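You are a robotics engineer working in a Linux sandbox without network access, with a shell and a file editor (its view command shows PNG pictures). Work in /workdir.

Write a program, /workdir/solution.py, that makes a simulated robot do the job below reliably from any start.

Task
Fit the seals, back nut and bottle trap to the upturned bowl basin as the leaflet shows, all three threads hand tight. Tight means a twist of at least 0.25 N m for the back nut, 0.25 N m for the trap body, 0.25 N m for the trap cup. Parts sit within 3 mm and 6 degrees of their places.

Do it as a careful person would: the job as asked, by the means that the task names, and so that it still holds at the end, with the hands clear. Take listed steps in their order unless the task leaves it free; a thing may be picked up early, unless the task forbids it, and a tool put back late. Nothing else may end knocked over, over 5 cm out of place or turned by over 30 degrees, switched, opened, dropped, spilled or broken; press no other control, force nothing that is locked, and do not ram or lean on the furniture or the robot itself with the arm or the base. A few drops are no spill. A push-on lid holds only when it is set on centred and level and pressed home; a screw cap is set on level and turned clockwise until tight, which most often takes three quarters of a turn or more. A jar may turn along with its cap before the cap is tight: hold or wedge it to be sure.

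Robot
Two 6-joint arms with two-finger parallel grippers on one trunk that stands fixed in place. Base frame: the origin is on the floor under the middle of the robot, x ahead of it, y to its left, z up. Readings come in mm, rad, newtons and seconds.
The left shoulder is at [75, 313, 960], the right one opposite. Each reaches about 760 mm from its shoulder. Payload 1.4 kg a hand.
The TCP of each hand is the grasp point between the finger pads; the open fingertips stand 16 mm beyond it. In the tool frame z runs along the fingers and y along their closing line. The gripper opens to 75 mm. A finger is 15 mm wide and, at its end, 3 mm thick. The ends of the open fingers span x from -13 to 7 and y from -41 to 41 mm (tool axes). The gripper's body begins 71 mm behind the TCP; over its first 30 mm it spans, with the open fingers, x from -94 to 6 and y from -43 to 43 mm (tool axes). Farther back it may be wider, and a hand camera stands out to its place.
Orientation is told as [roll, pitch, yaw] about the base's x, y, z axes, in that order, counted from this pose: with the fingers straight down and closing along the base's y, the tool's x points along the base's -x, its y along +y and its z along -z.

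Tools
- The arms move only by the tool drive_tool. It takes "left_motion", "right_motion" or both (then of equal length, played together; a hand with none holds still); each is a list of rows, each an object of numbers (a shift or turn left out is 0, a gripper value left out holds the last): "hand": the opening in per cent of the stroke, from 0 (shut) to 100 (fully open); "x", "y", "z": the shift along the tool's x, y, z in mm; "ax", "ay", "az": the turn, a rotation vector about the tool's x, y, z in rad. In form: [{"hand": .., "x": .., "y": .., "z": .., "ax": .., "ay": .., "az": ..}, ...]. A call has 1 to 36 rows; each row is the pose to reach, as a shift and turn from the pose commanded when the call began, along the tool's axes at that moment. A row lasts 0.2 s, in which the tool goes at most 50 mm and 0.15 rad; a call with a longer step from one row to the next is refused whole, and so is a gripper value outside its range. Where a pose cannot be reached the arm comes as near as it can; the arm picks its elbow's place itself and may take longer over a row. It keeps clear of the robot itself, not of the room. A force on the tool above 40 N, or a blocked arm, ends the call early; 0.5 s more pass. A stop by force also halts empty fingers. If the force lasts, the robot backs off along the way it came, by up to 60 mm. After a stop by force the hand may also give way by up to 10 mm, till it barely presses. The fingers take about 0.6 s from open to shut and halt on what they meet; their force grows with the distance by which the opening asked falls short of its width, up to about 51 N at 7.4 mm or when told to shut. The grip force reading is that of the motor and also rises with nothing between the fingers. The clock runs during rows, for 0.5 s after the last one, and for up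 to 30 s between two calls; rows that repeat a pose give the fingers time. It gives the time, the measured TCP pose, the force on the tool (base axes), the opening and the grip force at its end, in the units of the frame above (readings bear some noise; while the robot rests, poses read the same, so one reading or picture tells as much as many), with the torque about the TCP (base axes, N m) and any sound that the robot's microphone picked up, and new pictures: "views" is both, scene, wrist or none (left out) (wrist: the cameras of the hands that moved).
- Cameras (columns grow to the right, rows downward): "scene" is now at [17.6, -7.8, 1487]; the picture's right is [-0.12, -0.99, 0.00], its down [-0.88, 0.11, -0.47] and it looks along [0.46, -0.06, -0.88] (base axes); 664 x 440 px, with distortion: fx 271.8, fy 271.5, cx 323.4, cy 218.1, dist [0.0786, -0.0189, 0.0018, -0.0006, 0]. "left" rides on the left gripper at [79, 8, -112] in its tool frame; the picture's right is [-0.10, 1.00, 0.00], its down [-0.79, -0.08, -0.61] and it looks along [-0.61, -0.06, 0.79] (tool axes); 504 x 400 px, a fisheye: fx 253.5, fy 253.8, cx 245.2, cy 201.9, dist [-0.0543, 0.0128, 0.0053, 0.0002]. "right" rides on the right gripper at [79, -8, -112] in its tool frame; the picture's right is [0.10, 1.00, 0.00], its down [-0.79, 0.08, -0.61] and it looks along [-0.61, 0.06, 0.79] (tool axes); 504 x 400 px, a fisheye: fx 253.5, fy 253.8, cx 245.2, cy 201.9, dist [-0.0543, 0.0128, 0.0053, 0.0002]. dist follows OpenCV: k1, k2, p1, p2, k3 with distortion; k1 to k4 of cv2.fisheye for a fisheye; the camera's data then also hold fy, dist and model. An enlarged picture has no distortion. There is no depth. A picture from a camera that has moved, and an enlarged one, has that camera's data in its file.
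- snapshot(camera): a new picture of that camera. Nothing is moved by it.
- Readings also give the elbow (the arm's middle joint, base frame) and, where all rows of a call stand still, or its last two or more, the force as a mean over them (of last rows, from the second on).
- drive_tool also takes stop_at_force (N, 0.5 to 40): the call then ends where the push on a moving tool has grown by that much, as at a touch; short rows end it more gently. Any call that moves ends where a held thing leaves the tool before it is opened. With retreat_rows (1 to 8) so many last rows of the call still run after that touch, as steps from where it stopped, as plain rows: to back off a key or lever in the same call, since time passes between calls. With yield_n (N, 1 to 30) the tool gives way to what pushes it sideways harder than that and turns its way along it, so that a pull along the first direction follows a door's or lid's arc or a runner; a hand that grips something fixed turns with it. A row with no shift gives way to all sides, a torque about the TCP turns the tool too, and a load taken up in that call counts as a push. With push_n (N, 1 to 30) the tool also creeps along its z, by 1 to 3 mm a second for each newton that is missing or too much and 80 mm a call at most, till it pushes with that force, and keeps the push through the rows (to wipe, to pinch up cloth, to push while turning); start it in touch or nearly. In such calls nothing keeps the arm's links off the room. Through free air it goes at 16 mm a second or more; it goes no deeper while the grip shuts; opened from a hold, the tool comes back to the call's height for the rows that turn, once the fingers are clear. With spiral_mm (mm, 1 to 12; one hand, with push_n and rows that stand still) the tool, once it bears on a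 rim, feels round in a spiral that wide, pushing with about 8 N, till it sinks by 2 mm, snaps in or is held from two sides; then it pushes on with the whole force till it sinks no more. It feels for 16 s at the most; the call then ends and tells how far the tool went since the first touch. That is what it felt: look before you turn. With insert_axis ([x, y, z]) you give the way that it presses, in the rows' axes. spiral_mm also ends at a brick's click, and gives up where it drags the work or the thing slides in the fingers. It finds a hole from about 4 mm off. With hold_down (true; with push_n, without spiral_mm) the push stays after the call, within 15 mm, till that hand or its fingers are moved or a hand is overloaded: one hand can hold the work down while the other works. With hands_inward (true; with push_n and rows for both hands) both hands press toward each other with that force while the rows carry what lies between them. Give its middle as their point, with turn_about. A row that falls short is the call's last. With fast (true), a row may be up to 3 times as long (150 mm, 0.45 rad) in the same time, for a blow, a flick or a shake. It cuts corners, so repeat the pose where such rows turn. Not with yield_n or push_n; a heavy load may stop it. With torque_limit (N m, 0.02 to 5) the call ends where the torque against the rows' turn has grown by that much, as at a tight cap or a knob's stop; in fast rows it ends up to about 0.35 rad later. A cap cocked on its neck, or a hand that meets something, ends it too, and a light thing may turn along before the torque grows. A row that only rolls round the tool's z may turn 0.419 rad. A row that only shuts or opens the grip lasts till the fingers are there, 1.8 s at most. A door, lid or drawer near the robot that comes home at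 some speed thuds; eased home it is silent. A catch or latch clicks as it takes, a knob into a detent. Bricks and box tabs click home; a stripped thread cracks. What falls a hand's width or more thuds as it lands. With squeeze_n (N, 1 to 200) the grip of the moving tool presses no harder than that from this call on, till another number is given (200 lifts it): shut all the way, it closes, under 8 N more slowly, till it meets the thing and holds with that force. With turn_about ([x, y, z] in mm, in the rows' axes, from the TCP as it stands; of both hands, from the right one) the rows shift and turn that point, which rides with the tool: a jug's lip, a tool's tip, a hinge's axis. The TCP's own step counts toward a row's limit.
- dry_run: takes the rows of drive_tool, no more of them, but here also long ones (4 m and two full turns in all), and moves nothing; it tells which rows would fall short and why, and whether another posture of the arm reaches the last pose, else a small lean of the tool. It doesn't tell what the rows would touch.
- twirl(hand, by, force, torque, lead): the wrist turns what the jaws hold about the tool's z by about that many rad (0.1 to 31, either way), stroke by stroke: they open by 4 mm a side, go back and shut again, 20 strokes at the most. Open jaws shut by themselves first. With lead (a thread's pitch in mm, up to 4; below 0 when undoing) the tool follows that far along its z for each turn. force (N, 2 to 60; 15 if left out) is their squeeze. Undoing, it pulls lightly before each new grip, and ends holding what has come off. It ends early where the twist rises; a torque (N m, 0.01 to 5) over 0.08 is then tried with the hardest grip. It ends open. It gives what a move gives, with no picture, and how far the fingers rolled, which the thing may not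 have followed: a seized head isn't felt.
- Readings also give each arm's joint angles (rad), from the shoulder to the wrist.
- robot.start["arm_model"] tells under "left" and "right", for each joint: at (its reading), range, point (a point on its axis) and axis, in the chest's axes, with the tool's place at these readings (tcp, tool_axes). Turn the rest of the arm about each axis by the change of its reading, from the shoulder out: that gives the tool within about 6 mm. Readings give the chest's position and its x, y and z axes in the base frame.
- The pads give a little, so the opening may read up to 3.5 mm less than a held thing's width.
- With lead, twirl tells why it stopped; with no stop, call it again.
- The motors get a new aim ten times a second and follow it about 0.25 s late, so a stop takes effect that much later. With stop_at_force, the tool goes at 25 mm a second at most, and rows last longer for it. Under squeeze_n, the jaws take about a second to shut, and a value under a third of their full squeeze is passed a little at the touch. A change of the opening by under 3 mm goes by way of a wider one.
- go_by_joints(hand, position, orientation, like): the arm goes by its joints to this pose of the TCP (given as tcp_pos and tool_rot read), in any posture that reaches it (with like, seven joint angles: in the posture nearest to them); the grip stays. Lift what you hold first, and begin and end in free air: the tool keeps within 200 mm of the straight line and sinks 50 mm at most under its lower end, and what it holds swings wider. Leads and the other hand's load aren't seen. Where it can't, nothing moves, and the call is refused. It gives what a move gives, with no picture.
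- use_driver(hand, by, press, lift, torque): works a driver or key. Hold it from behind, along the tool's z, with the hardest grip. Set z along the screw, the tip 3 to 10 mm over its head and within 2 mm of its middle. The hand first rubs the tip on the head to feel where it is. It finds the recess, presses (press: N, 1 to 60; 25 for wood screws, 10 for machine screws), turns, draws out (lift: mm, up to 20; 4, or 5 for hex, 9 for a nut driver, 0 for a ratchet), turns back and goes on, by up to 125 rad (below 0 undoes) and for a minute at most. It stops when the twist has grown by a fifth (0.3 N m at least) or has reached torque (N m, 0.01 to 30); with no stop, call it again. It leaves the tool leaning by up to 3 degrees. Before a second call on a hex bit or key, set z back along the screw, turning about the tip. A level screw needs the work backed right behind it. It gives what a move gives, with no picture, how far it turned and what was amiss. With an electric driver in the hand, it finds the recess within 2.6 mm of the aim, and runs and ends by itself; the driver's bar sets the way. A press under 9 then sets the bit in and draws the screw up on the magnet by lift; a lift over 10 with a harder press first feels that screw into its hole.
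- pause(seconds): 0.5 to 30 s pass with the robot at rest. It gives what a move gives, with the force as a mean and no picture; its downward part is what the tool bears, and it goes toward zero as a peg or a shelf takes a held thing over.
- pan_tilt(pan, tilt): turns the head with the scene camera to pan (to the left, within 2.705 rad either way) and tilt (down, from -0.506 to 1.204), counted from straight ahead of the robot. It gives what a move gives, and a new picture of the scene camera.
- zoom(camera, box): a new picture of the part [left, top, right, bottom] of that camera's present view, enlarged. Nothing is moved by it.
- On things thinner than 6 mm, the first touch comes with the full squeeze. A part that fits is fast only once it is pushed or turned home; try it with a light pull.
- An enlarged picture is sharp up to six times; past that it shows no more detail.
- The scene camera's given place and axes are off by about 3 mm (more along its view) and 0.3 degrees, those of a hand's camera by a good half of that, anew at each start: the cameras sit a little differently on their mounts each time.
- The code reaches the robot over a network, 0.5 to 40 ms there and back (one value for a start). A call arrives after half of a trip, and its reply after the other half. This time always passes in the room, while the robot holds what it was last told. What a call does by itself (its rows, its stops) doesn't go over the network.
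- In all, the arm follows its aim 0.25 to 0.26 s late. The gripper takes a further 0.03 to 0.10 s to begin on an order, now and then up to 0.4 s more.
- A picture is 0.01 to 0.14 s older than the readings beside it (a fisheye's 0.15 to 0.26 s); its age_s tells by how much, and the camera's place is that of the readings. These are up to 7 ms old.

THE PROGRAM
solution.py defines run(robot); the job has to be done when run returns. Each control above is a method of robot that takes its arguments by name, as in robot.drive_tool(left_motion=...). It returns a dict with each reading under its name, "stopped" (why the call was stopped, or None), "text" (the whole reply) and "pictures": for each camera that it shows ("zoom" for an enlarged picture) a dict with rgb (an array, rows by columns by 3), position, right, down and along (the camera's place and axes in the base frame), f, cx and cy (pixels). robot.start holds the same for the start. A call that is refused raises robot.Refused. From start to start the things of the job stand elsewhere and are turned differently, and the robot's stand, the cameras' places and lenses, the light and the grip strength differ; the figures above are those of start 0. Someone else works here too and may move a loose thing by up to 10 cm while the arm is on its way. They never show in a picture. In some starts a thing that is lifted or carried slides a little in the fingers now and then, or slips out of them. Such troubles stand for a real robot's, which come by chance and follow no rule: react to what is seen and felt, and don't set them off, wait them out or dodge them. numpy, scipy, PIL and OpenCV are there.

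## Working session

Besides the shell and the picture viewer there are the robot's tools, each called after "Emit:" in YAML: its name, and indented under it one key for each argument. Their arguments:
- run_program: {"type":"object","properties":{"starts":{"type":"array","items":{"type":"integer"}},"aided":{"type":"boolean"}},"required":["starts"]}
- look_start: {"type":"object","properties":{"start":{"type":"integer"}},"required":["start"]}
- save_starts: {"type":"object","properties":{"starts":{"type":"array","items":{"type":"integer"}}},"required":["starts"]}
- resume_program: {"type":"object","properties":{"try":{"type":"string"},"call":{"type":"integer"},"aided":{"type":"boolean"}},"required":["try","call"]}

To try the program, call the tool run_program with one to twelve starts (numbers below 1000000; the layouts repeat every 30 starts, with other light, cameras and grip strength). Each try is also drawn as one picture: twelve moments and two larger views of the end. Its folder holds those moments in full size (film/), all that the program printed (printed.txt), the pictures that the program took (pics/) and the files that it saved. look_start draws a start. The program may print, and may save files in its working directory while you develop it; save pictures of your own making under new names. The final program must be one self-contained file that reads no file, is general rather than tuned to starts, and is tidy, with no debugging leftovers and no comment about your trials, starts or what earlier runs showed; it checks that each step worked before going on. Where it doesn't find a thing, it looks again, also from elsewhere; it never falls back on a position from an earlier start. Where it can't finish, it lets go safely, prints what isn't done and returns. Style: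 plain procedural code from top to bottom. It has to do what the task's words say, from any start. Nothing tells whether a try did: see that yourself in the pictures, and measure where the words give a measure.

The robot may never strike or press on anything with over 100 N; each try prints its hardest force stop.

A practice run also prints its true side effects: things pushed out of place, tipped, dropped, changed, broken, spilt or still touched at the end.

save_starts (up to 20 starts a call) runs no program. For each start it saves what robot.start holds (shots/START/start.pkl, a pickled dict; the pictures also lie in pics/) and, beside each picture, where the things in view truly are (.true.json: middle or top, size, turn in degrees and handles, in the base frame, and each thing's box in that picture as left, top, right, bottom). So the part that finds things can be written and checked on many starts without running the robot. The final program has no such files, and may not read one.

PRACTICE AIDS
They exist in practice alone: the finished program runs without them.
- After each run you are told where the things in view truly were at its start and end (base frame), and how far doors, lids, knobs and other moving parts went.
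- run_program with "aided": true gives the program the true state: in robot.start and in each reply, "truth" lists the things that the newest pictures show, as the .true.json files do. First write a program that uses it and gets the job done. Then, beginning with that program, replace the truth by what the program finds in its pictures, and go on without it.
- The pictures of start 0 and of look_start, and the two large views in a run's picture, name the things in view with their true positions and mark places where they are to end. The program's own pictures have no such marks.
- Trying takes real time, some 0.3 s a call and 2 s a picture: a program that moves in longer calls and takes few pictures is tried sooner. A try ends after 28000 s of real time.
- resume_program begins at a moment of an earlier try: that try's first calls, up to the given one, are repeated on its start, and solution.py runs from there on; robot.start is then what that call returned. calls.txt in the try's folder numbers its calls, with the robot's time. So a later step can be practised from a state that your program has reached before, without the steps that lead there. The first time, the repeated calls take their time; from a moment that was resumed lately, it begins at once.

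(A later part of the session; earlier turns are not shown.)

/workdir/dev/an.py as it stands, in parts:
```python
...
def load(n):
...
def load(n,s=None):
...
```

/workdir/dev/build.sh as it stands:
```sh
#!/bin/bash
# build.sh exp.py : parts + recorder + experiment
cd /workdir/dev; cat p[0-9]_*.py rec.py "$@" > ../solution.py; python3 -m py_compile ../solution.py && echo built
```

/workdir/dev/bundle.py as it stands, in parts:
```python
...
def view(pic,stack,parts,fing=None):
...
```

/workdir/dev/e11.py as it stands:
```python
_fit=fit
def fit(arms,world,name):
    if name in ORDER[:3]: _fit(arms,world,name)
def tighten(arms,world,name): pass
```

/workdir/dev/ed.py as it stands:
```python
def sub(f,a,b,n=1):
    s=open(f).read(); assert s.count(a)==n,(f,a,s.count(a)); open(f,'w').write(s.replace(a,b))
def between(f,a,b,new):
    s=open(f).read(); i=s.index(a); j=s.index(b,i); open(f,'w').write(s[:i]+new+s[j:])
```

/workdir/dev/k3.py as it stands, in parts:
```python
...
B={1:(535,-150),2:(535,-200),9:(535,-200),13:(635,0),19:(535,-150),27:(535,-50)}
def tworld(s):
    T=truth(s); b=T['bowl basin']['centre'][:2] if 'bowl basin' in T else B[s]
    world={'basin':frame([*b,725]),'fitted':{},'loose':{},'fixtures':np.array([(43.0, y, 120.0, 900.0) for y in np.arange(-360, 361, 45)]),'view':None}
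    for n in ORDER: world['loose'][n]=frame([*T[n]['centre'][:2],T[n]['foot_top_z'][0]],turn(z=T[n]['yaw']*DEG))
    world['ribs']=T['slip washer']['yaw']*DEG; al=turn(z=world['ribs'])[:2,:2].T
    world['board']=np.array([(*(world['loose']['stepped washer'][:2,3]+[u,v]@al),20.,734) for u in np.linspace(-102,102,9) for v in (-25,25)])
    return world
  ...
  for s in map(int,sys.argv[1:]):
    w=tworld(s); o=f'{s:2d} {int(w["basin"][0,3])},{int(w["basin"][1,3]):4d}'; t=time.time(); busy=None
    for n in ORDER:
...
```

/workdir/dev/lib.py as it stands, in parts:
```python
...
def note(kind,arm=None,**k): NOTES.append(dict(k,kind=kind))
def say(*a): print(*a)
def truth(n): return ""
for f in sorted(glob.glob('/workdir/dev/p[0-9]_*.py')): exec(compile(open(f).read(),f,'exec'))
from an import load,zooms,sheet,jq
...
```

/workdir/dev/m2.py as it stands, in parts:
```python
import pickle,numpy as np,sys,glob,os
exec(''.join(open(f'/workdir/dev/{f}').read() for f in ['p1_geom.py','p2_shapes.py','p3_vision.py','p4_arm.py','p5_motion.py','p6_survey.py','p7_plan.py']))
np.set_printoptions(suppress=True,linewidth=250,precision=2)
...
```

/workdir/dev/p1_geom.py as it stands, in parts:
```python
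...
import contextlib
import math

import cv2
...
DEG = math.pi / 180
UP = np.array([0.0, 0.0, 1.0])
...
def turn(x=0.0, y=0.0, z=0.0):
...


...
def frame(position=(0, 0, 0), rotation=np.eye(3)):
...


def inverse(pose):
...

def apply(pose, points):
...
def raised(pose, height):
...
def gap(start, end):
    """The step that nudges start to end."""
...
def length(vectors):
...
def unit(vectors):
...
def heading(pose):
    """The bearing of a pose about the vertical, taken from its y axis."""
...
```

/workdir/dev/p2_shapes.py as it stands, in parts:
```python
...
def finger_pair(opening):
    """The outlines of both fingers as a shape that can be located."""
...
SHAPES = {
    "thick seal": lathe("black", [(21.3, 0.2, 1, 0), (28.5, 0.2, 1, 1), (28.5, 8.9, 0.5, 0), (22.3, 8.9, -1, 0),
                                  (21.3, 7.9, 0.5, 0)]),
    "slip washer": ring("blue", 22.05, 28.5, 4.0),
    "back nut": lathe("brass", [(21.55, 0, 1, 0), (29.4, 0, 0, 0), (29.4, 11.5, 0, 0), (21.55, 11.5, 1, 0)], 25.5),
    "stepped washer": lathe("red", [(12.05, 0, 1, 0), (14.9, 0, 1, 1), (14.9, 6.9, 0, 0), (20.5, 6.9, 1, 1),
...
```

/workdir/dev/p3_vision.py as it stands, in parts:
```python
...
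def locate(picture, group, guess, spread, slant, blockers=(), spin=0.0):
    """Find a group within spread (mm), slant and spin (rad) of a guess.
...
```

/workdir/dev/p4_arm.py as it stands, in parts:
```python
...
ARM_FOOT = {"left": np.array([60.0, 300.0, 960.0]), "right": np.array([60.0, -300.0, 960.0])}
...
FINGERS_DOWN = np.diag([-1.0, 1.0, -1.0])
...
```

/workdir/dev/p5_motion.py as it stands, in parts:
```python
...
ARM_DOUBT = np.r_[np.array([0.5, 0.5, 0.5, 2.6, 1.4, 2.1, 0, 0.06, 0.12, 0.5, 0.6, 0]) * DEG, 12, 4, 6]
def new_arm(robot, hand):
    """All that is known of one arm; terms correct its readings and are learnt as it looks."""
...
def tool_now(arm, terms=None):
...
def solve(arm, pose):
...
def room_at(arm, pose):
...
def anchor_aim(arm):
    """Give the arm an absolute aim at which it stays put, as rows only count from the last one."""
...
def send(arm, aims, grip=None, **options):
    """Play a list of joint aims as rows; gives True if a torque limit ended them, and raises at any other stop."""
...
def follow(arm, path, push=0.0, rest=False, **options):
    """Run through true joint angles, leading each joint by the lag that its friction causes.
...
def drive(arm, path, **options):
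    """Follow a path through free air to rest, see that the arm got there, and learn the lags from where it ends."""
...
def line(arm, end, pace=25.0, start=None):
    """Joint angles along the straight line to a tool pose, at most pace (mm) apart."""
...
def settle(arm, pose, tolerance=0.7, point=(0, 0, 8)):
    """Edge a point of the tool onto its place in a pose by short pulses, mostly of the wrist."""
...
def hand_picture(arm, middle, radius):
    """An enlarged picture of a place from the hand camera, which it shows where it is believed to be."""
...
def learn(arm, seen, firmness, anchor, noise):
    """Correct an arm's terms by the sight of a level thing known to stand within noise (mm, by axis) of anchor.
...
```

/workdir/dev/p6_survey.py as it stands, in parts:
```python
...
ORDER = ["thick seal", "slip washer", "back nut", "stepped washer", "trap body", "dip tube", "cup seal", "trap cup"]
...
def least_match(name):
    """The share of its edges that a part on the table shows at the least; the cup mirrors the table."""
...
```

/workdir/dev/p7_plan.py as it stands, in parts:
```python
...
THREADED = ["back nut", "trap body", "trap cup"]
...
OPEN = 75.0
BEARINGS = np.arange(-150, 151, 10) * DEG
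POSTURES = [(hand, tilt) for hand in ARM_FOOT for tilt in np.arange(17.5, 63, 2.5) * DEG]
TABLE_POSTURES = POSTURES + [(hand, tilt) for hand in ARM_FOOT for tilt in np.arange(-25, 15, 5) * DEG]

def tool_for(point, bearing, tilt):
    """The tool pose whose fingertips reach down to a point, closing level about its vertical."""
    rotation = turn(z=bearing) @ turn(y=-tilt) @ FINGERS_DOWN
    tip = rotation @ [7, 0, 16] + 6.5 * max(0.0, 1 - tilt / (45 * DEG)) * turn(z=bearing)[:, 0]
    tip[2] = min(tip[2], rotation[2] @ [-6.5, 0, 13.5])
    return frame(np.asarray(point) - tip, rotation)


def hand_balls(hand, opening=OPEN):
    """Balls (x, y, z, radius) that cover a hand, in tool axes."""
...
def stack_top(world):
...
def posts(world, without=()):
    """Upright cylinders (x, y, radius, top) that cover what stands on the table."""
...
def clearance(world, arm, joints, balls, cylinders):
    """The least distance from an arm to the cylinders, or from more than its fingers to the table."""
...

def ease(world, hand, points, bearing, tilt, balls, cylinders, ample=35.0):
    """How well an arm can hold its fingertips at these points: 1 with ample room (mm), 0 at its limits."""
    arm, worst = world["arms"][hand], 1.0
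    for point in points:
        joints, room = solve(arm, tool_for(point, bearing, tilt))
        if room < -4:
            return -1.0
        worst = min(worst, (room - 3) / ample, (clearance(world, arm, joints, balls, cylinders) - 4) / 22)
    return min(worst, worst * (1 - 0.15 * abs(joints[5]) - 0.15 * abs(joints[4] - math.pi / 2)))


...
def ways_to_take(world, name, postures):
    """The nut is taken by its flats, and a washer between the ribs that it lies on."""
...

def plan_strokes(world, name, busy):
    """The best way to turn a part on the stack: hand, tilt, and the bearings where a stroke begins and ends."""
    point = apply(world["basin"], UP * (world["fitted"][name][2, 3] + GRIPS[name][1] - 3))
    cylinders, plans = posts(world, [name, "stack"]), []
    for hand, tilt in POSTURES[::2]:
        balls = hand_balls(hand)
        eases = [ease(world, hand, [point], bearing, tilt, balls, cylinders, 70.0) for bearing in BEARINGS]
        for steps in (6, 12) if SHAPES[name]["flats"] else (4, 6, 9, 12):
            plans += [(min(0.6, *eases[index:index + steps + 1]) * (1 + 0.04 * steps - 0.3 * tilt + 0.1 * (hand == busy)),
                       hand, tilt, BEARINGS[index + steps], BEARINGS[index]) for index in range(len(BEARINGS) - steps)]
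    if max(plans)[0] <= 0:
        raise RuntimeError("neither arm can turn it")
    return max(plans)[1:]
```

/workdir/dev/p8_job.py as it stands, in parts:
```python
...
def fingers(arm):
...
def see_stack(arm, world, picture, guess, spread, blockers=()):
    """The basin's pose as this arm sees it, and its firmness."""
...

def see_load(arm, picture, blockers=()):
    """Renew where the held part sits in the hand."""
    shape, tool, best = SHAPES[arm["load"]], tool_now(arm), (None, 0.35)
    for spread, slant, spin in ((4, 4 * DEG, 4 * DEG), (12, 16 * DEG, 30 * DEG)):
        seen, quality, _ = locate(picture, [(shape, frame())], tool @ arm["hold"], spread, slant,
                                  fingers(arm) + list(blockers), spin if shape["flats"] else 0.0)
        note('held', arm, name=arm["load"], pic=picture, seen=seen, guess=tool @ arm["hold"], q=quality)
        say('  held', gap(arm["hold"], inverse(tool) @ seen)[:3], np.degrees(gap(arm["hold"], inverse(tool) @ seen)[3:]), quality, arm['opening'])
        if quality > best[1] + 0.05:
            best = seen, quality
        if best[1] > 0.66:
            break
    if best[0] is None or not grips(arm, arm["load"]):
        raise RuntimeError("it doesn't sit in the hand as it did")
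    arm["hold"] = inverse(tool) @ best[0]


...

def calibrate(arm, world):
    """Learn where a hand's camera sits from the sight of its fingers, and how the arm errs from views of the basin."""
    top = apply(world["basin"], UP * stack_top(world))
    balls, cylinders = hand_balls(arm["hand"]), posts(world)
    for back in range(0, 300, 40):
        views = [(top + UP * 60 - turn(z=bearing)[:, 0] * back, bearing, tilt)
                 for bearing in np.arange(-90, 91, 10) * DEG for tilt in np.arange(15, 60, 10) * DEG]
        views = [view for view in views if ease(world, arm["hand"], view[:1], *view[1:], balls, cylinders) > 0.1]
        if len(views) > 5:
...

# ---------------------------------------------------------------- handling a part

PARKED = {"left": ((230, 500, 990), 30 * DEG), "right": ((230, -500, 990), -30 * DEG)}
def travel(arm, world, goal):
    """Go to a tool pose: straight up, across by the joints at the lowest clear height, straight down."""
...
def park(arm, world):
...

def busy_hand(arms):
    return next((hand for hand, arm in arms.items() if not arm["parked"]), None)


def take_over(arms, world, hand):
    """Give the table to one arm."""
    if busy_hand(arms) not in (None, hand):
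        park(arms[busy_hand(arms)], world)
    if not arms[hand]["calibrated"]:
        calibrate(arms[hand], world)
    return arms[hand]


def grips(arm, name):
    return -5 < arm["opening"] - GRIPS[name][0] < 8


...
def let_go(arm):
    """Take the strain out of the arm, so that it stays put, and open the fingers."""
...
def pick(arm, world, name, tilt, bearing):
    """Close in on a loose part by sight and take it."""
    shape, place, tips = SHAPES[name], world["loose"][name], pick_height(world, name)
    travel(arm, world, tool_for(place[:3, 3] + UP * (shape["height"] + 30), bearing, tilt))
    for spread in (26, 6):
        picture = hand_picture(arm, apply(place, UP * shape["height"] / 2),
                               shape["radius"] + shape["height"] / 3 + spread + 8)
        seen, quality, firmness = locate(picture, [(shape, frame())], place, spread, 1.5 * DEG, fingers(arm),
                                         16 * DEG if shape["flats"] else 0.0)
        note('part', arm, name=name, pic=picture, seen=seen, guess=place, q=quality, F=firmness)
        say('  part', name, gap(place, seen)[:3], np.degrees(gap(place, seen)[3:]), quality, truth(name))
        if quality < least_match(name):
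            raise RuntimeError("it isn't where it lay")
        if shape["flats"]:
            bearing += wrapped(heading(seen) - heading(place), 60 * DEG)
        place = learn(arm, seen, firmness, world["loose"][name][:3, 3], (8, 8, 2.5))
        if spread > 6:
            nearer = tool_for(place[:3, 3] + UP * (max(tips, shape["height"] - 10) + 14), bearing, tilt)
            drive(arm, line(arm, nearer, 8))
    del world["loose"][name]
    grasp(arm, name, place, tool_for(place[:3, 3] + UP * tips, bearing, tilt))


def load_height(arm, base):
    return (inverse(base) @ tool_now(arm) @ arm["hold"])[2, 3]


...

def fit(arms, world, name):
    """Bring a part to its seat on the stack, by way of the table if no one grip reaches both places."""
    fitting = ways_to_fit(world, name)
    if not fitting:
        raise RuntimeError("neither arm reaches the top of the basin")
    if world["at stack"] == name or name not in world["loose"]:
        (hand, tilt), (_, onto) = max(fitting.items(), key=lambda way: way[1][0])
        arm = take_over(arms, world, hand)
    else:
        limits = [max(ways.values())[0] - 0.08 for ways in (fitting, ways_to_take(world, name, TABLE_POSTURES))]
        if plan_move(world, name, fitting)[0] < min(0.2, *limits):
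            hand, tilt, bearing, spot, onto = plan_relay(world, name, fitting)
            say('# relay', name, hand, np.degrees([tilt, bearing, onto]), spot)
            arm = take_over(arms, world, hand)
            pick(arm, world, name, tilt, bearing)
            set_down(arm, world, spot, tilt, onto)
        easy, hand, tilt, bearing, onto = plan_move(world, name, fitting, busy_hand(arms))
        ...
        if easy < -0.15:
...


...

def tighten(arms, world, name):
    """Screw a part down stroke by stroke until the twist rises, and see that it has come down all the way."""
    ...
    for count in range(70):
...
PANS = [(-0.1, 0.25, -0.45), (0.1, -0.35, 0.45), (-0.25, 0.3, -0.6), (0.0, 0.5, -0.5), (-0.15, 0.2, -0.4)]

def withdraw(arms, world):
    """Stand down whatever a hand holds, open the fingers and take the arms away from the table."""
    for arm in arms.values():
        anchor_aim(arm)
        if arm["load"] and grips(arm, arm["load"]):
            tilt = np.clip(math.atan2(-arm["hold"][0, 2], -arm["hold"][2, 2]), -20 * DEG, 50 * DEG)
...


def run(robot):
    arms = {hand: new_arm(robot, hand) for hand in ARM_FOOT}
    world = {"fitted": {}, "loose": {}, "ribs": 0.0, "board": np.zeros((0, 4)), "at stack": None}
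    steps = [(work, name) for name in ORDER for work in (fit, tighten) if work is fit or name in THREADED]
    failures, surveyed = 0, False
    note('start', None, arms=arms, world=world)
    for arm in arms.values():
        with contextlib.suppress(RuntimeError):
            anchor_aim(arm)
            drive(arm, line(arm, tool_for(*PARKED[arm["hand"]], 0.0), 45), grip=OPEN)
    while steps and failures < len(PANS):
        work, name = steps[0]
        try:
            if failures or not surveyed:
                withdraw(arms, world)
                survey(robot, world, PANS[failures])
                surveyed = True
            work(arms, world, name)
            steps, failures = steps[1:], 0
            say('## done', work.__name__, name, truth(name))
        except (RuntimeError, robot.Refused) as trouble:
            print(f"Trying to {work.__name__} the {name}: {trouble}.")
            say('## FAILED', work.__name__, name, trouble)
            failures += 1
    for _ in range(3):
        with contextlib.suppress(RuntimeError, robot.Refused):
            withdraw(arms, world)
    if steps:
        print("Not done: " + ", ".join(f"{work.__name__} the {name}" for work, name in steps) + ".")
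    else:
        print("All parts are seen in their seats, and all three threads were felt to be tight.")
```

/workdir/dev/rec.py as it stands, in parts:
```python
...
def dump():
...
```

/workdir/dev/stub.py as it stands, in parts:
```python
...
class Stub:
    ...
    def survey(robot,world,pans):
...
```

```bash
cd /workdir/dev && cat > /tmp/e.py <<'E'
import sys; sys.path.insert(0,'/workdir/dev')
from ed import *
f='p8_job.py'
between(f,'def calibrate(arm, world):','# ---------------------------------------------------------------- handling a part','''def views_of_stack(world, hand):
    """Tool poses well within an arm's reach from which its camera sees the stack, and how far back they stand."""
    top = apply(world["basin"], UP * (stack_top(world) + 60))
    balls, cylinders = hand_balls(hand), posts(world)
    for back in range(0, 300, 40):
        views = [(top - turn(z=bearing)[:, 0] * back, bearing, tilt)
                 for bearing in np.arange(-90, 91, 10) * DEG for tilt in np.arange(15, 60, 10) * DEG]
        views = [view for view in views if ease(world, hand, view[:1], *view[1:], balls, cylinders, 60.0) > 0.3]
        if len(views) > 5:
            return [tool_for(*view) for view in views], back
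    raise RuntimeError("the hand can't get a view of the basin")


def calibrate(world, hand):
    """Learn where a hand's camera sits from the sight of its fingers, and how the arm errs from views of the basin."""
    arm, spreads = take_over(world, hand), [32, 12, 10]
    arm["terms"], arm["doubt"] = np.zeros(15), np.diag(ARM_DOUBT ** 2)
    for share in (0.5, 0.17, 0.83, 0.35, 0.65, 0.0):
        views, back = views_of_stack(world, hand)
        travel(arm, world, views[int(share * len(views))])
        if len(spreads) == 3:
            tool = tool_now(arm)
            seen, quality, _ = locate(hand_picture(arm, apply(tool, (0, 0, -3)), 56),
                                      [(finger_pair(arm["opening"]), frame())], tool, 7, 0.1 * DEG)
            say('  fingers', (inverse(tool) @ seen)[:3, 3], quality)
            if quality > 0.7:
                arm["mount"] = frame(-(inverse(tool) @ seen)[:3, 3]) @ arm["mount"]
        picture = hand_picture(arm, apply(world["basin"], UP * (stack_top(world) - 25)), 65 + spreads[0] + back / 4)
        with contextlib.suppress(RuntimeError):
            learn(arm, *see_stack(arm, world, picture, world["basin"], spreads[0]), world["basin"][:3, 3], (1, 1, 1))
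            del spreads[0]
        if not spreads:
            say('  terms', hand, back, np.degrees(arm["terms"][:6]), arm["terms"][12:])
            return
    raise RuntimeError("the hand's camera doesn't find the basin")


''')
between(f,'def busy_hand(arms):','def grips(arm, name):','''def busy_hand(world):
    return next((hand for hand, arm in world["arms"].items() if not arm["parked"]), None)


def take_over(world, hand):
    """Give the table to one arm."""
    if busy_hand(world) not in (None, hand):
        park(world["arms"][busy_hand(world)], world)
    return world["arms"][hand]


''')
s=open(f).read()
s=s.replace('take_over(arms, world,','take_over(world,').replace('busy_hand(arms)','busy_hand(world)').replace('def fit(arms, world','def fit(world').replace('def tighten(arms, world','def tighten(world').replace('withdraw(arms, world)','withdraw(world)')
s=s.replace('''    for arm in arms.values():
        anchor_aim(arm)
        if arm["load"]''','''    for arm in world["arms"].values():
        anchor_aim(arm)
        if arm["load"]''')
s=s[:s.index('def run(robot):')]+'''def run(robot):
    world = {"arms": {hand: new_arm(robot, hand) for hand in ARM_FOOT}, "fitted": {}, "loose": {}, "at stack": None,
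             "ribs": 0.0, "board": np.zeros((0, 4))}
    steps = [(calibrate, "right"), (calibrate, "left")]
    steps += [(work, name) for name in ORDER for work in (fit, tighten) if work is fit or name in THREADED]
    failures = 0
    for arm in world["arms"].values():
        with contextlib.suppress(RuntimeError):
            anchor_aim(arm)
            drive(arm, line(arm, tool_for(*PARKED[arm["hand"]], 0.0), 45), grip=OPEN)
    while steps and failures < len(PANS):
        work, name = steps[0]
        try:
            if failures or "basin" not in world:
                withdraw(world)
                survey(robot, world, PANS[failures])
            work(world, name)
            steps, failures = steps[1:], 0
            say('## done', work.__name__, name, truth(name))
        except (RuntimeError, robot.Refused) as trouble:
            print(f"Trouble at the step {work.__name__} ({name}): {trouble}.")
            say('## FAILED', work.__name__, name, trouble)
            failures += 1
    for _ in range(3):
        with contextlib.suppress(RuntimeError, robot.Refused):
            withdraw(world)
    if steps:
        print("Not done: " + ", ".join(f"{work.__name__} ({name})" for work, name in steps) + ".")
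    else:
        print("All parts are seen in their seats, and all three threads were felt to be tight.")
'''
open(f,'w').write(s)
open('e11.py','w').write('''_fit=fit
def fit(world,name):
    if name in ORDER[:3]: _fit(world,name)
def tighten(world,name): pass
''')
E
python3 /tmp/e.py; grep -n "arms" p8_job.py
cat > m4.py <<'E'
# per-layout terms from logged views
from lib import *
SETS=pickle.load(open('/tmp/sets.pkl','rb')); T={}
for (run,hand),rows in SETS.items():
    t=np.zeros(15); P=np.diag(ARM_DOUBT**2)
    for kind,e0,J,blur in rows[:9]:
        J=J[:,:15]; m=e0+J@t
        if rows[0][1] is not e0 and length(m[:3])>19: continue
        R=blur+np.diag(np.r_[[1.1]*3 if kind=='stack' else [6,6,2.5],.3*DEG,.3*DEG]**2); K=P@J.T@np.linalg.inv(J@P@J.T+R); t=t-K@m; P=P-K@J@P
    T[int(run.split('start')[1])%30,hand]=t
pickle.dump(T,open('terms.pkl','wb'))
for k in sorted(T): print(k,np.degrees(T[k][:6]),T[k][12:])
E
python3 m4.py
```

```text
144:    return next((hand for hand, arm in world["arms"].items() if not arm["parked"]), None)
150:        park(world["arms"][busy_hand(world)], world)
151:    return world["arms"][hand]
447:    """Stand down whatever a hand holds, open the fingers and take the arms away from the table."""
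448:    for arm in world["arms"].values():
464:    world = {"arms": {hand: new_arm(robot, hand) for hand in ARM_FOOT}, "fitted": {}, "loose": {}, "at stack": None,
469:    for arm in world["arms"].values():
(1, 'left') [-0.25  0.27  0.27  0.84 -0.28  1.24] [ 4.90 -2.39  0.30]
(1, 'right') [-0.84 -0.11  0.25  0.88 -1.95  2.11] [ 1.43 -6.60 -1.15]
(3, 'left') [-0.47  0.31  0.11  0.09 -1.94 -1.10] [-0.02 -3.38 -3.24]
(3, 'right') [ 0.00  0.18  0.12 -1.28  0.29 -2.56] [-4.87 -1.53 -2.10]
(4, 'left') [-0.01  0.03 -0.49 -5.32 -1.14 -1.26] [-31.69  2.22 -5.07]
(4, 'right') [-0.13  0.21  0.18  1.17 -0.76 -3.92] [ 1.64 -1.08 -5.16]
(5, 'left') [-0.24 -0.08  0.01 -3.22 -1.40 -0.64] [-22.07  2.16 -5.78]
(5, 'right') [ 0.31  0.03  0.19 -2.94  1.23 -1.40] [-17.53  2.93 -5.26]
(6, 'left') [ 0.14  0.01  0.01  1.34  0.74  0.68] [ 5.16  0.44  2.36]
(6, 'right') [-0.44 -0.07  0.10  1.35 -1.04  3.86] [ 4.37 -3.58  2.76]
(7, 'left') [ 0.21  0.26  0.22  0.54  0.07  4.45] [ 8.52  1.72 -1.33]
(7, 'right') [-0.07  0.18 -0.05 -0.43 -0.39  1.63] [ 4.42  0.82 -0.23]
(8, 'left') [-0.31  0.22 -0.02 -0.67 -0.98  1.49] [-5.41 -2.07  0.08]
(8, 'right') [ 0.54  0.08  0.10 -0.40  2.52 -1.63] [-4.17  3.12  0.53]
(9, 'left') [-0.39 -0.05 -0.02 -3.56 -2.03  1.55] [-17.53 -0.82 -2.13]
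(9, 'right') [-0.04  0.08  0.09  4.66 -0.26 -0.02] [17.27  0.48 -3.62]
(10, 'left') [-0.27  0.45  0.10  6.79 -2.84 -0.19] [21.73 -3.84 -2.72]
(10, 'right') [ 0.23  0.02 -0.43 -3.06  0.74 -2.68] [-17.55  1.04  0.65]
(11, 'left') [-0.18  0.17  0.10 -0.15 -1.29 -2.00] [-3.46  0.52 -0.88]
(11, 'right') [-0.31  0.10  0.05  3.94 -1.10  4.26] [12.68 -2.96 -2.25]
(12, 'left') [ 0.17  0.25  0.21 -3.57 -0.25 -1.72] [-12.61  2.95 -3.11]
(12, 'right') [-0.51  0.14  0.07  2.15 -2.64 -2.90] [10.53 -3.39 -7.84]
(13, 'left') [ 0.13  0.11  0.08  1.45  0.30  0.33] [ 5.68  1.15 -3.03]
(14, 'left') [ 0.23  0.00  0.03  3.80 -0.36  1.71] [14.55  1.99  0.63]
(14, 'right') [ 0.05 -0.24 -0.20 -0.42  0.20  4.30] [-3.42  0.10 -0.26]
(15, 'left') [-0.13  0.13  0.22 -0.29 -0.62  1.13] [-3.59 -0.65 -1.49]
(15, 'right') [-0.06  0.01 -0.17 -0.47 -0.41 -2.68] [-6.42 -1.12 -2.15]
(16, 'left') [-0.04  0.28  0.19  0.29 -1.41 -1.70] [-1.34  5.25 -1.23]
(17, 'left') [-0.02  0.28  0.13  1.74  0.44  2.24] [ 4.30 -2.26 -7.79]
(19, 'left') [ 0.03  0.29  0.21 -1.43  0.51  4.04] [-6.99 -0.38 -6.64]
(19, 'right') [ 0.10 -0.02  0.06 -3.32  1.19  0.73] [-17.69 -0.35 -5.63]
(21, 'left') [ 0.12  0.12  0.06 -0.13 -0.05  1.21] [-1.66  2.53 -1.48]
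(21, 'right') [ 0.19  0.16  0.01  1.24  0.67 -0.74] [ 4.90  1.89 -1.54]
(24, 'left') [ 0.52  0.34  0.26  1.30  1.53 -2.19] [ 3.74  4.24 -7.63]
(24, 'right') [-0.20  0.24  0.19  3.42  0.28  1.77] [12.29 -0.91 -8.17]
(25, 'left') [ 0.21  0.09  0.13  1.19  0.71 -0.32] [ 7.72  0.62 -1.61]
(25, 'right') [ 0.21  0.12 -0.05  4.91  1.10 -1.37] [22.51  1.34 -1.64]
(26, 'left') [-0.33  0.34 -0.01  3.05 -1.70 -0.17] [ 9.26 -3.02 -6.52]
(26, 'right') [-0.19  0.04  0.05 -2.24 -0.47 -2.38] [-11.38 -1.79 -5.73]
(27, 'left') [-0.08  0.25  0.27  0.97 -0.61  0.35] [ 5.48 -0.47 -6.47]
(27, 'right') [ 0.50 -0.02 -0.38 -3.13  3.01  0.75] [-15.06  3.00 -6.32]
(29, 'left') [ 0.46  0.05  0.17  2.82  0.37  0.73] [14.77  2.02 -1.36]
(29, 'right') [-0.44  0.32  0.09  4.39 -1.12  3.06] [21.97 -1.55 -1.74]
```

```bash
cd /workdir/dev && python3 - <<'E'
from ed import *
sub('k3.py',"    return world\n","    world['arms']={h:{'hand':h,'terms':TERMS.get((s,h),np.zeros(15))} for h in ARM_FOOT}\n    return world\n")
sub('k3.py',"def tworld(s):","TERMS=pickle.load(open('/workdir/dev/terms.pkl','rb'))\ndef tworld(s):")
sub('k3.py',"o=f'{s:2d} ","o=f'{s:2d} b{views_of_stack(w,\"left\")[1]},{views_of_stack(w,\"right\")[1]} ")
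E
(python3 k3.py $(seq 0 14) > /tmp/k3a.txt &  python3 k3.py $(seq 15 29) > /tmp/k3b.txt; wait); cat /tmp/k3a.txt /tmp/k3b.txt
```

```text
 0 b0,0 535, -50 |l35 0.6 |l35 0.8 |l35 0.8 [r55,120] |l35 0.8 |r30 1.0 [r45,90] |r35 1.0 |r35 1.0 |r35 0.9 [r50,90] 25
 1 b0,0 535,-150 |l48 0.6 |l50 0.8 |r30 0.9 [r30,120] |r40 0.9 |r30 1.0 [r45,120] |r38 1.0 |r30 1.0 |r30 1.0 [r50,120] 23
 2 b80,0 535,-200 |Rl30:1.0>r30 0.6 |r40 0.8 |r38 0.7 [r25,120] |r30 1.0 |r30 1.0 [r40,120] |r30 1.0 |r30 1.0 |r60 0.5 [r50,120] 38
 3 b0,0 535,-100 |l40 0.6 |l42 0.8 |l40 0.5 [r45,120] |r42 0.9 |r30 1.0 [r40,90] |r32 1.0 |r30 0.8 |r32 1.0 [r45,90] 24
 4 b0,0 535,-100 |l48 0.6 |l48 0.8 |l45 0.4 [r45,120] |r48 0.7 |r30 1.0 [r35,90] |r30 0.8 |r48 0.8 |r32 1.0 [r40,90] 22
 5 b0,0 535,-100 |l45 0.6 |l45 0.7 |l48 0.5 [r50,120] |r52 0.8 |r30 1.0 [r45,90] |r32 0.8 |r38 1.0 |r35 1.0 [r45,90] 21
 6 b80,0 585,-150 |Rl35:0.8>r30 0.6 |r42 0.8 |l52 0.2 [r30,60] |r30 0.9 |r30 0.9 [r45,90] |r35 0.9 |r32 0.9 |r40 1.0 [r50,90] 38
 7 b0,0 535, -50 |l32 0.6 |l35 0.8 |l35 1.0 [r55,120] |l35 0.8 |r30 1.0 [r45,90] |r32 0.8 |r38 0.9 |r35 1.0 [r45,90] 24
 8 b40,0 585,-100 |l45 -0.0 |l50 0.7 |l50 0.5 [r35,60] |l52 0.7 |r35 1.0 [r55,90] |r40 1.0 |r50 0.8 |r40 0.9 [r60,90] 18
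 9 b80,0 535,-200 |r30 0.6 |r38 0.8 |Rl40:0.6>r30 0.9 [r20,120] |r30 0.9 |r30 1.0 [r30,120] |r30 1.0 |r30 1.0 |r30 1.0 [r40,120] 28
10 b0,0 535,-150 |l45 0.6 |r30 0.8 |l48 0.9 [r45,120] |r30 1.0 |r30 1.0 [r35,90] |r35 1.0 |r30 1.0 |r38 0.9 [r40,90] 24
11 b80,0 535,-200 |Rl30:1.0>r30 0.6 |r30 0.8 |Rl40:0.6>r30 1.0 [r20,120] |r30 0.9 |r30 1.0 [r35,120] |r30 1.0 |r30 1.0 |r30 1.0 [r45,120] 44
12 b0,0 535,-100 |r30 0.6 |l45 0.8 |r30 0.9 [r40,120] |l45 0.8 |r30 1.0 [r35,90] |r30 1.0 |r40 0.9 |r30 0.9 [r40,90] 27
13 b0,0 635,   0 |l48 0.6 |l48 0.6 |l52 0.1 [l63,60] |l48 0.8 |r52 0.9 [r60,40] |r58 1.0 |l52 0.7 |r58 0.8 [r60,40] 16
14 b40,0 585,-150 |Rl30:1.0>r30 0.6 |l52 0.4 |l52 0.3 [r35,60] |r45 0.9 |r32 1.0 [r45,90] |r40 0.8 |r35 1.0 |r38 0.9 [r50,90] 42
15 b0,0 535, -50 |l38 0.6 |l35 0.8 |l38 0.8 [l48,60] |l38 0.8 |r30 0.9 [r45,90] |r35 0.8 |r32 0.8 |r38 1.0 [r50,90] 24
16 b0,0 535,-100 |l42 0.6 |l42 0.8 |l45 0.1 [r45,120] |l45 0.8 |r30 1.0 [r35,90] |r30 0.9 |l50 1.0 |r30 0.8 [r40,90] 23
17 b0,0 535, -50 |l52 0.2 |l35 0.8 |l35 0.9 [r55,120] |l35 0.8 |r30 1.0 [r45,90] |r35 1.0 |r38 1.0 |r35 0.9 [r50,90] 22
18 b0,0 535,   0 |l30 0.6 |l30 0.8 |l30 0.9 [l38,60] |l30 0.8 |l40 0.9 [l52,90] |l45 0.9 |l38 0.9 |r40 0.9 [r55,90] 26
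19 b40,0 535,-150 |l48 0.4 |l50 0.7 |r30 0.9 [r45,120] |r42 0.9 |r30 1.0 [r35,90] |r40 1.0 |r30 1.0 |r35 0.8 [r40,90] 22
20 b0,0 535, -50 |l40 0.6 |l35 0.8 |l35 0.8 [r55,120] |l35 0.8 |r30 1.0 [r45,90] |r35 1.0 |r32 0.9 |r35 0.9 [r50,90] 23
21 b0,0 535,-100 |l42 0.6 |l42 0.8 |r30 0.9 [r40,120] |l42 0.8 |r30 1.0 [r35,90] |r30 1.0 |r35 0.8 |r30 0.9 [r40,90] 26
22 b0,0 535, -50 |l35 0.6 |l35 0.8 |l35 0.8 [r55,120] |l35 0.8 |r30 1.0 [r45,90] |r35 1.0 |r32 1.0 |r35 0.9 [r50,90] 24
23 b0,0 535,-100 |l40 0.6 |l42 0.8 |l42 0.9 [r45,120] |r32 1.0 |r30 1.0 [r35,90] |r30 0.9 |r30 1.0 |r30 0.8 [r40,90] 24
24 b0,0 535,-100 |l42 0.6 |l42 0.8 |l42 0.8 [r40,120] |r40 0.9 |r30 1.0 [r35,90] |r38 0.9 |r30 1.0 |r30 0.9 [r40,90] 24
25 b40,0 535,-200 |r30 0.6 |r30 0.8 |l52 0.3 [r20,120] |r30 1.0 |r30 1.0 [r30,120] |r30 1.0 |r30 1.0 |r30 1.0 [r40,120] 28
26 b0,0 535,-100 |l40 0.6 |l40 0.8 |r30 1.0 [r50,120] |r42 0.8 |r30 1.0 [r40,90] |r32 0.9 |r32 1.0 |r35 1.0 [r45,90] 25
27 b0,0 535, -50 |l32 0.6 |l35 0.8 |l35 0.9 [l42,60] |l35 0.8 |r32 1.0 [r50,90] |r38 1.0 |r35 1.0 |r38 0.8 [r50,90] 25
28 b0,0 585,   0 |l40 0.6 |l38 0.8 |l40 0.8 [l48,60] |l40 0.8 |r42 0.8 [r50,60] |r48 0.9 |l45 0.9 |r50 0.9 [r55,60] 21
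29 b0,0 520,  25 |l30 0.6 |Rl-25:0.2>l30 0.8 |l30 0.9 [l48,120] |r30 0.9 |r45 0.9 [r45,90] |r38 1.0 |r32 0.8 |r38 1.0 [r50,90] 35
```

```bash
cd /workdir/dev && cat > /tmp/z.py <<'E'
import sys; sys.path.insert(0,'/workdir/dev')
from k3 import *
w=tworld(20); w['loose']={}; w['board']=np.zeros((0,4)); w['basin']=frame([535,-300,725]); arm=w['arms']['left']; arm['terms']=np.zeros(15)
balls=hand_balls('left',0); cyl=posts(w)
for roll in (-110,-100,-90,-75,-60,-45,0,45,60,75,90,100,110):
    o=''
    for tilt in (40,45,50,55,58,61,64,67):
        best=(0,0)
        for b in (-15,0,15):
            R=turn(z=b*DEG)@turn(y=-tilt*DEG)@turn(z=roll*DEG)@FINGERS_DOWN
            for d in range(780,600,-2):
                P=frame(np.array([60+d,300,725+7])-R@[1.5,0,16],R); j,room=solve(arm,P)
                if room>5: best=max(best,(d,clearance(w,arm,j,balls,cyl))); break
        o+=' %d:%d/%3.0f'%(tilt,*best)
    print(roll,o)
E
python3 /tmp/z.py
```

```text
-110  40:704/ 31 45:718/ 21 50:730/ 10 55:738/ -1 58:744/ -7 61:746/-13 64:750/-20 67:750/-26
-100  40:706/ 38 45:720/ 29 50:732/ 19 55:744/  9 58:748/  3 61:752/ -3 64:754/ -9 67:756/-15
-90  40:700/ 47 45:716/ 38 50:728/ 29 55:740/ 20 58:746/ 14 61:750/  9 64:754/  3 67:756/ -3
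-75  40:692/ 50 45:708/ 41 50:722/ 32 55:734/ 23 58:740/ 18 61:746/ 12 64:750/  6 67:754/  1
-60  40:684/ 54 45:700/ 46 50:716/ 37 55:728/ 29 58:736/ 23 61:742/ 18 64:746/ 12 67:750/  7
-45  40:674/ 59 45:692/ 52 50:708/ 41 55:722/ 28 58:730/ 21 61:736/ 13 64:742/  6 67:746/ -2
0  40:660/ 44 45:680/ 31 50:696/ 17 55:712/  3 58:720/ -6 61:728/-14 64:736/-22 67:742/-31
45  40:674/ 56 45:692/ 44 50:708/ 31 55:722/ 18 58:730/ 10 61:736/  2 64:742/ -6 67:746/-14
60  40:684/ 54 45:700/ 46 50:716/ 37 55:728/ 29 58:736/ 23 61:742/ 16 64:746/  9 67:750/  1
75  40:692/ 50 45:708/ 41 50:722/ 32 55:734/ 23 58:740/ 18 61:746/ 12 64:750/  6 67:754/  1
90  40:700/ 47 45:716/ 38 50:728/ 29 55:740/ 20 58:746/ 14 61:750/  9 64:754/  3 67:756/ -3
100  40:706/ 38 45:720/ 29 50:732/ 19 55:744/  9 58:748/  3 61:752/ -3 64:754/ -9 67:756/-15
110  40:704/ 31 45:718/ 21 50:730/ 10 55:738/ -1 58:744/ -7 61:746/-13 64:750/-20 67:750/-26
```

```bash
cd /workdir && ls runs/028_start226/ runs/028_start226/film | head -40; cat dev/vn.py
```

```text
runs/028_start226/:
calls.txt
film
film.png
log.pkl
notes.pkl
pics
printed.txt
solution.py
trace.txt

runs/028_start226/film:
00_0s.png
01_17s.png
02_55s.png
03_79s.png
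04_102s.png
05_120s.png
06_143s.png
07_180s.png
08_212s.png
09_257s.png
10_290s.png
11_312s.png
# vn.py run start out idx... : show notes (with overlay)
from lib import *
def notes(r,s,lag=False): return [n for n in pickle.load(open(f'/workdir/runs/{int(r):03d}_start{s}/notes.pkl','rb')) if (n['kind']=='lag')==lag]
def render(n,over=True):
    pic=n['pic']; im=pic['rgb'].copy()
    if over and 'seen' in n:
        B=[({'tint':'plain','opening':n['opening']},n['tool'])] if 'tool' in n else []
        G=stack_group({'fitted':n['fitted']}) if n['kind']=='stack' else [(SHAPES[n['name']],frame())]
        im=draw(pic,G,n['seen'],B)
        if n['kind']=='fitted': im=draw(pic,stack_group({'fitted':n['fitted']}),n['stack'],B+[(G[0][0],n['seen'])],im,col=(0,255,0))
    cv2.putText(im,f"{n.get('i')} {n['kind']} {n.get('name',n.get('tag',''))} {n.get('q',0):.2f}",(4,16),0,.55,(255,255,0),2)
    return im
if __name__=='__main__':
    N=notes(sys.argv[1],sys.argv[2])
    for i,n in enumerate(N): n['i']=i
    if len(sys.argv)==3: print(' '.join(f"{i}{n['kind'][:2]}:{n.get('name',n.get('tag',''))[:7]}" for i,n in enumerate(N))); sys.exit()
    ids=sys.argv[3:]
    ims=[render(N[int(a.rstrip('r'))],not a.endswith('r')) for a in ids]
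    sheet(ims,'a.png',3 if len(ims)<=9 else 4,1 if len(ims)<=6 else .8 if len(ims)<=9 else .7)
```

```bash
cd /workdir/dev && cat > /tmp/e.py <<'E'
import sys; sys.path.insert(0,'/workdir/dev')
from ed import *
f='p7_plan.py'
sub(f,'''def tool_for(point, bearing, tilt):
    """The tool pose whose fingertips reach down to a point, closing level about its vertical."""
    rotation = turn(z=bearing) @ turn(y=-tilt) @ FINGERS_DOWN''','''def tool_for(point, bearing, tilt, roll=0.0):
    """The tool pose whose fingertips reach down to a point; without roll they close level about its vertical."""
    rotation = turn(z=bearing) @ turn(y=-tilt) @ turn(z=roll) @ FINGERS_DOWN''')
sub(f,'cylinders, ample=35.0):','cylinders, ample=35.0, roll=0.0):')
sub(f,'solve(arm, tool_for(point, bearing, tilt))','solve(arm, tool_for(point, bearing, tilt, roll))')
sub(f,'''def plan_strokes(''','''def plan_pull(world, name):
    """The best way to hook the shut fingertips over the near wall of a far ring; a rolled hand reaches farthest.

    Gives its ease, the hand, the hook's place from the ring's origin, the pull, and the hand's bearing, tilt and roll.
    """
    shape, place, cylinders = SHAPES[name], world["loose"][name][:3, 3], posts(world, [name])
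    hand = min(ARM_FOOT, key=lambda hand: length(place - ARM_FOOT[hand]))
    bearing, balls = math.atan2(*(place - ARM_FOOT[hand])[1::-1]), hand_balls(hand, 0.0)
    plans = [(-1.0, hand, None, None, ())]
    for far, swing in itertools.product((90, 60, 30), (0.0, 0.5, -0.5)):
        pull = -far * turn(z=bearing + swing)[:, 0]
        track = np.linspace(place, place + pull, 5)[1:, None, :2]
        if (length(track - cylinders[:, :2]) - cylinders[:, 2]).min() < shape["radius"] + 10:
            continue
        for short, tilt, roll in itertools.product((0.25, 0.45, 0.65, 0.85), np.arange(46, 62, 3) * DEG, ROLLS):
            hook = UP * (shape["height"] - 2) - turn(z=bearing)[:, 0] * short * shape["radius"]
            easy = ease(world, hand, [place + hook, place + hook + pull], bearing, tilt, balls, cylinders, roll=roll)
            plans.append((min(easy, 0.3) * (1 - 0.8 * short * (easy > 0)), hand, hook, pull, (bearing, tilt, roll)))
        if max(plan[0] for plan in plans) > 0:
            break
    return max(plans, key=lambda plan: plan[0])


def plan_strokes(''')
sub(f,'''POSTURES = [(hand, tilt) for hand in ARM_FOOT for tilt in np.arange(17.5''','''ROLLS = np.array([-90, -75, -60, 60, 75, 90]) * DEG
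POSTURES = [(hand, tilt) for hand in ARM_FOOT for tilt in np.arange(17.5''')
sub('p1_geom.py','import math\n','import itertools\nimport math\n')
f='p8_job.py'
sub(f,'''def see_load(arm, picture''','''def see_loose(arm, name, place, spread):
    """A loose part's pose as this arm sees it, and its firmness."""
    shape = SHAPES[name]
    radius = shape["radius"] + shape["height"] / 3 + spread + 8
    picture = hand_picture(arm, apply(place, UP * shape["height"] / 2), radius)
    seen, quality, firmness = locate(picture, [(shape, frame())], place, spread, 1.5 * DEG, fingers(arm),
                                     (10 + 0.75 * spread) * DEG if shape["flats"] else 0.0)
    note('part', arm, name=name, pic=picture, seen=seen, guess=place, q=quality, F=firmness)
    say('  part', name, gap(place, seen)[:3], np.degrees(gap(place, seen)[3:]), quality, truth(name))
    if quality < least_match(name):
        raise RuntimeError("it isn't where it lay")
    return seen, firmness


def see_load(arm, picture''')
between(f,'''        picture = hand_picture(arm, apply(place, UP * shape["height"] / 2),
''','''        if shape["flats"]:
            bearing +=''','''        seen, firmness = see_loose(arm, name, place, spread)
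''')
sub(f,'''def load_height(arm, base):''','''def pull_nearer(world, name, hand, hook, pull, angles):
    """Hook the shut fingertips over a ring that lies beyond any grip, pull it in, and see where it has got to."""
    arm, place = take_over(world, hand), world["loose"][name]
    travel(arm, world, tool_for(place[:3, 3] + hook + UP * 30 + pull / 4, *angles))
    send(arm, [arm["aim"]] * 4, grip=0.0, squeeze_n=10)
    for spread, height in ((26, 10), (6, 6)):
        place = learn(arm, *see_loose(arm, name, place, spread), world["loose"][name][:3, 3], (8, 8, 2.5))
        drive(arm, line(arm, tool_for(place[:3, 3] + hook + UP * height, *angles), 5))
    start, end = (tool_for(place[:3, 3] + hook + way, *angles) for way in (0.0, pull))
    say('  above', gap(start, tool_now(arm))[:3], room_at(arm, start))
    follow(arm, line(arm, start, 2), -UP * 1.5)
    say('  hooked', gap(start, tool_now(arm))[:3], truth(name))
    follow(arm, line(arm, end, 4, start), -UP * 1.5)
    say('  pulled', gap(end, tool_now(arm))[:3], truth(name))
    drive(arm, line(arm, raised(frame(-pull / 10) @ end, 30), 5))
    seen = see_loose(arm, name, frame(pull) @ place, 26)[0]
    world["loose"][name] = frame([*seen[:2, 3], world["basin"][2, 3]], turn(z=heading(seen)))
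    let_go(arm)


def load_height(arm, base):''')
sub(f,'''        limits = [max(ways.values())[0] - 0.08''','''        if SHAPES[name]["height"] < 20 and max(ways_to_take(world, name, TABLE_POSTURES).values())[0] < 0.05:
            easy, *plan = plan_pull(world, name)
            say('# pull', name, easy, plan[:3], np.degrees(plan[3]))
            if easy > 0:
                pull_nearer(world, name, *plan)
        limits = [max(ways.values())[0] - 0.08''')
open('e12.py','w').write('''# experiment: push a ring out, then pull it in, pick it
CASES={(693,251):('thick seal',750),(715,174):('thick seal',762),(763,285):('thick seal',735),(669,122):('thick seal',720),
       (695,235):('back nut',720),(669,86):('back nut',760),(749,221):('back nut',755),(703,131):('back nut',742),(711,217):('back nut',765),(688,350):('thick seal',768),(677,179):('back nut',730),(665,129):('thick seal',742)}
_fit=fit; DONE=[]
def push_out(world,name,D):
    arm=take_over(world,'left'); foot=ARM_FOOT['left']; shape=SHAPES[name]
    for k in range(7):
        place=world['loose'][name]; out=unit((place[:3,3]-foot)*[1,1,0]); d=length((place[:3,3]-foot)[:2])
        if d>D-4: break
        ang=(math.atan2(out[1],out[0]),(50 if d<690 else 60)*DEG,-75*DEG)
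        travel(arm,world,tool_for(place[:3,3]-out*42+UP*40,*ang)); send(arm,[arm['aim']]*4,grip=0.0,squeeze_n=10)
        place=learn(arm,*see_loose(arm,name,place,26),place[:3,3],(20,20,2.5))
        a=tool_for(place[:3,3]-out*40+UP*6,*ang); drive(arm,line(arm,a,5)); settle(arm,a,1.0)
        go=min(35,D-d); b=frame(out*(go+40-shape['radius']))@a
        if room_at(arm,b)<2: say('limit',room_at(arm,b)); b=frame(out*(room_at(arm,b)-2))@b
        follow(arm,line(arm,b,3)); drive(arm,line(arm,raised(a,30),6))
        seen=see_loose(arm,name,frame(out*go)@place,26)[0]
        world['loose'][name]=frame([*seen[:2,3],world['basin'][2,3]],turn(z=heading(seen)))
        if length((seen[:3,3]-foot)[:2])<d+3: break
    say('## pushed',name,length((world['loose'][name][:3,3]-foot)[:2]),truth(name))
def fit(world,name):
    if name!=ORDER[0]: return
    if not DONE:
        case=[c for p,c in CASES.items() if length(world['loose'][c[0]][:2,3]-p)<14]
        DONE.append(case[0]); push_out(world,*case[0]); raise RuntimeError('pushed')
    name=DONE[0][0]
    say('take',max(ways_to_take(world,name,TABLE_POSTURES).values())[0])
    easy,*plan=plan_pull(world,name); say('# pull',name,easy,plan[:3],np.degrees(plan[3]))
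    if easy>0: pull_nearer(world,name,*plan); say('## pulled',max(ways_to_take(world,name,TABLE_POSTURES).values())[0],truth(name))
def tighten(world,name): pass
''')
E
python3 /tmp/e.py; sed -n '/^def pick/,/^def pull/p' p8_job.py; cat > /tmp/z.py <<'E'
import sys; sys.path.insert(0,'/workdir/dev')
from k3 import *
for s,n,p in((8,'thick seal',(814,188)),(16,'back nut',(785,125)),(8,'thick seal',(715,174)),(13,'back nut',(749,221)),(16,'back nut',(760,125)),(17,'thick seal',(780,285))):
    w=tworld(s); w['loose'][n][:2,3]=p; t=time.time(); r=plan_pull(w,n); print(s,n,max(ways_to_take(w,n,TABLE_POSTURES).values())[0],r[:4],np.degrees(r[4]),time.time()-t)
E
python3 /tmp/z.py; timeout 500 python3 stub.py q 8 16
```

```text
def pick(arm, world, name, tilt, bearing):
    """Close in on a loose part by sight and take it."""
    shape, place, tips = SHAPES[name], world["loose"][name], pick_height(world, name)
    travel(arm, world, tool_for(place[:3, 3] + UP * (shape["height"] + 30), bearing, tilt))
    for spread in (26, 6):
        seen, firmness = see_loose(arm, name, place, spread)
        if shape["flats"]:
            bearing += wrapped(heading(seen) - heading(place), 60 * DEG)
        place = learn(arm, seen, firmness, world["loose"][name][:3, 3], (8, 8, 2.5))
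        if spread > 6:
            nearer = tool_for(place[:3, 3] + UP * (max(tips, shape["height"] - 10) + 14), bearing, tilt)
            drive(arm, line(arm, nearer, 8))
    del world["loose"][name]
    grasp(arm, name, place, tool_for(place[:3, 3] + UP * tips, bearing, tilt))


def pull_nearer(world, name, hand, hook, pull, angles):
8 thick seal -1.0 (np.float64(0.011264449252521812), 'left', array([-23.96,  3.56,  6.90]), array([-59.35,  8.82, -0.00])) [-8.45 61.00 -90.00] 0.6398744583129883
16 back nut -1.0 (np.float64(0.04458250067813401), 'left', array([-24.29,  5.86,  9.50]), array([-87.49, 21.12, -0.00])) [-13.57 58.00 60.00] 0.5470199584960938
8 thick seal -0.004819682007423735 (np.float64(0.24), 'left', array([-7.00,  1.35,  6.90]), array([-85.71, -27.45, -0.00])) [-10.89 46.00 -75.00] 0.7834126949310303
13 back nut 0.12284453148511705 (np.float64(0.24), 'left', array([-7.30,  0.84,  9.50]), array([-89.41, 10.25, -0.00])) [-6.54 46.00 -90.00] 0.7213578224182129
16 back nut -0.5729073855655819 (np.float64(0.13968936054269274), 'left', array([-7.13,  1.78,  9.50]), array([-87.31, 21.83, -0.00])) [-14.04 55.00 60.00] 0.6183497905731201
17 thick seal -0.11543059572604038 (np.float64(0.24), 'left', array([-7.12,  0.15,  6.90]), array([-89.98,  1.87, -0.00])) [-1.19 52.00 -75.00] 0.6723518371582031Traceback (most recent call last):
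  File "/workdir/dev/stub.py", line 64, in <module>
    for k in sys.argv[2:]: go(int(k),sys.argv[1]=='v')
                           ~~^^^^^^^^^^^^^^^^^^^^^^^^^
  File "/workdir/dev/stub.py", line 62, in go
    lib.run(R); print(k,round(R.t),R.n,R.pics,'room',R.minroom,'travel',round(min([a[-1] for a in S if a[0]=='  travel'],default=0)),[round(R.turned.get(n,0)/DEG) for n in THREADED],flush=True)
    ~~~~~~~^^^
  File "/workdir/dev/p8_job.py", line 511, in run
    work(world, name)
    ~~~~^^^^^^^^^^^^^
  File "/workdir/dev/p8_job.py", line 378, in fit
    pull_nearer(world, name, *plan)
    ~~~~~~~~~~~^^^^^^^^^^^^^^^^^^^^
  File "/workdir/dev/p8_job.py", line 219, in pull_nearer
    send(arm, [arm["aim"]] * 4, grip=0.0, squeeze_n=10)
    ~~~~^^^^^^^^^^^^^^^^^^^^^^^^^^^^^^^^^^^^^^^^^^^^^^^
  File "/workdir/dev/p5_motion.py", line 111, in send
    reply = arm["robot"].drive_tool(**{arm["hand"] + "_motion": rows}, **options)
  File "/workdir/dev/stub.py", line 36, in drive_tool
    assert length(s.P[n][:3,3]+UP*GRIPS[n][1]-tip)<12,(n,s.P[n][:3,3]+UP*GRIPS[n][1]-tip)
           ^^^^^^^^^^^^^^^^^^^^^^^^^^^^^^^^^^^^^^^^^^
AssertionError: ('thick seal', array([28.69,  5.43, -35.57]))
```

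```bash
cd /workdir/dev && ./build.sh e12.py
```

```text
built
```

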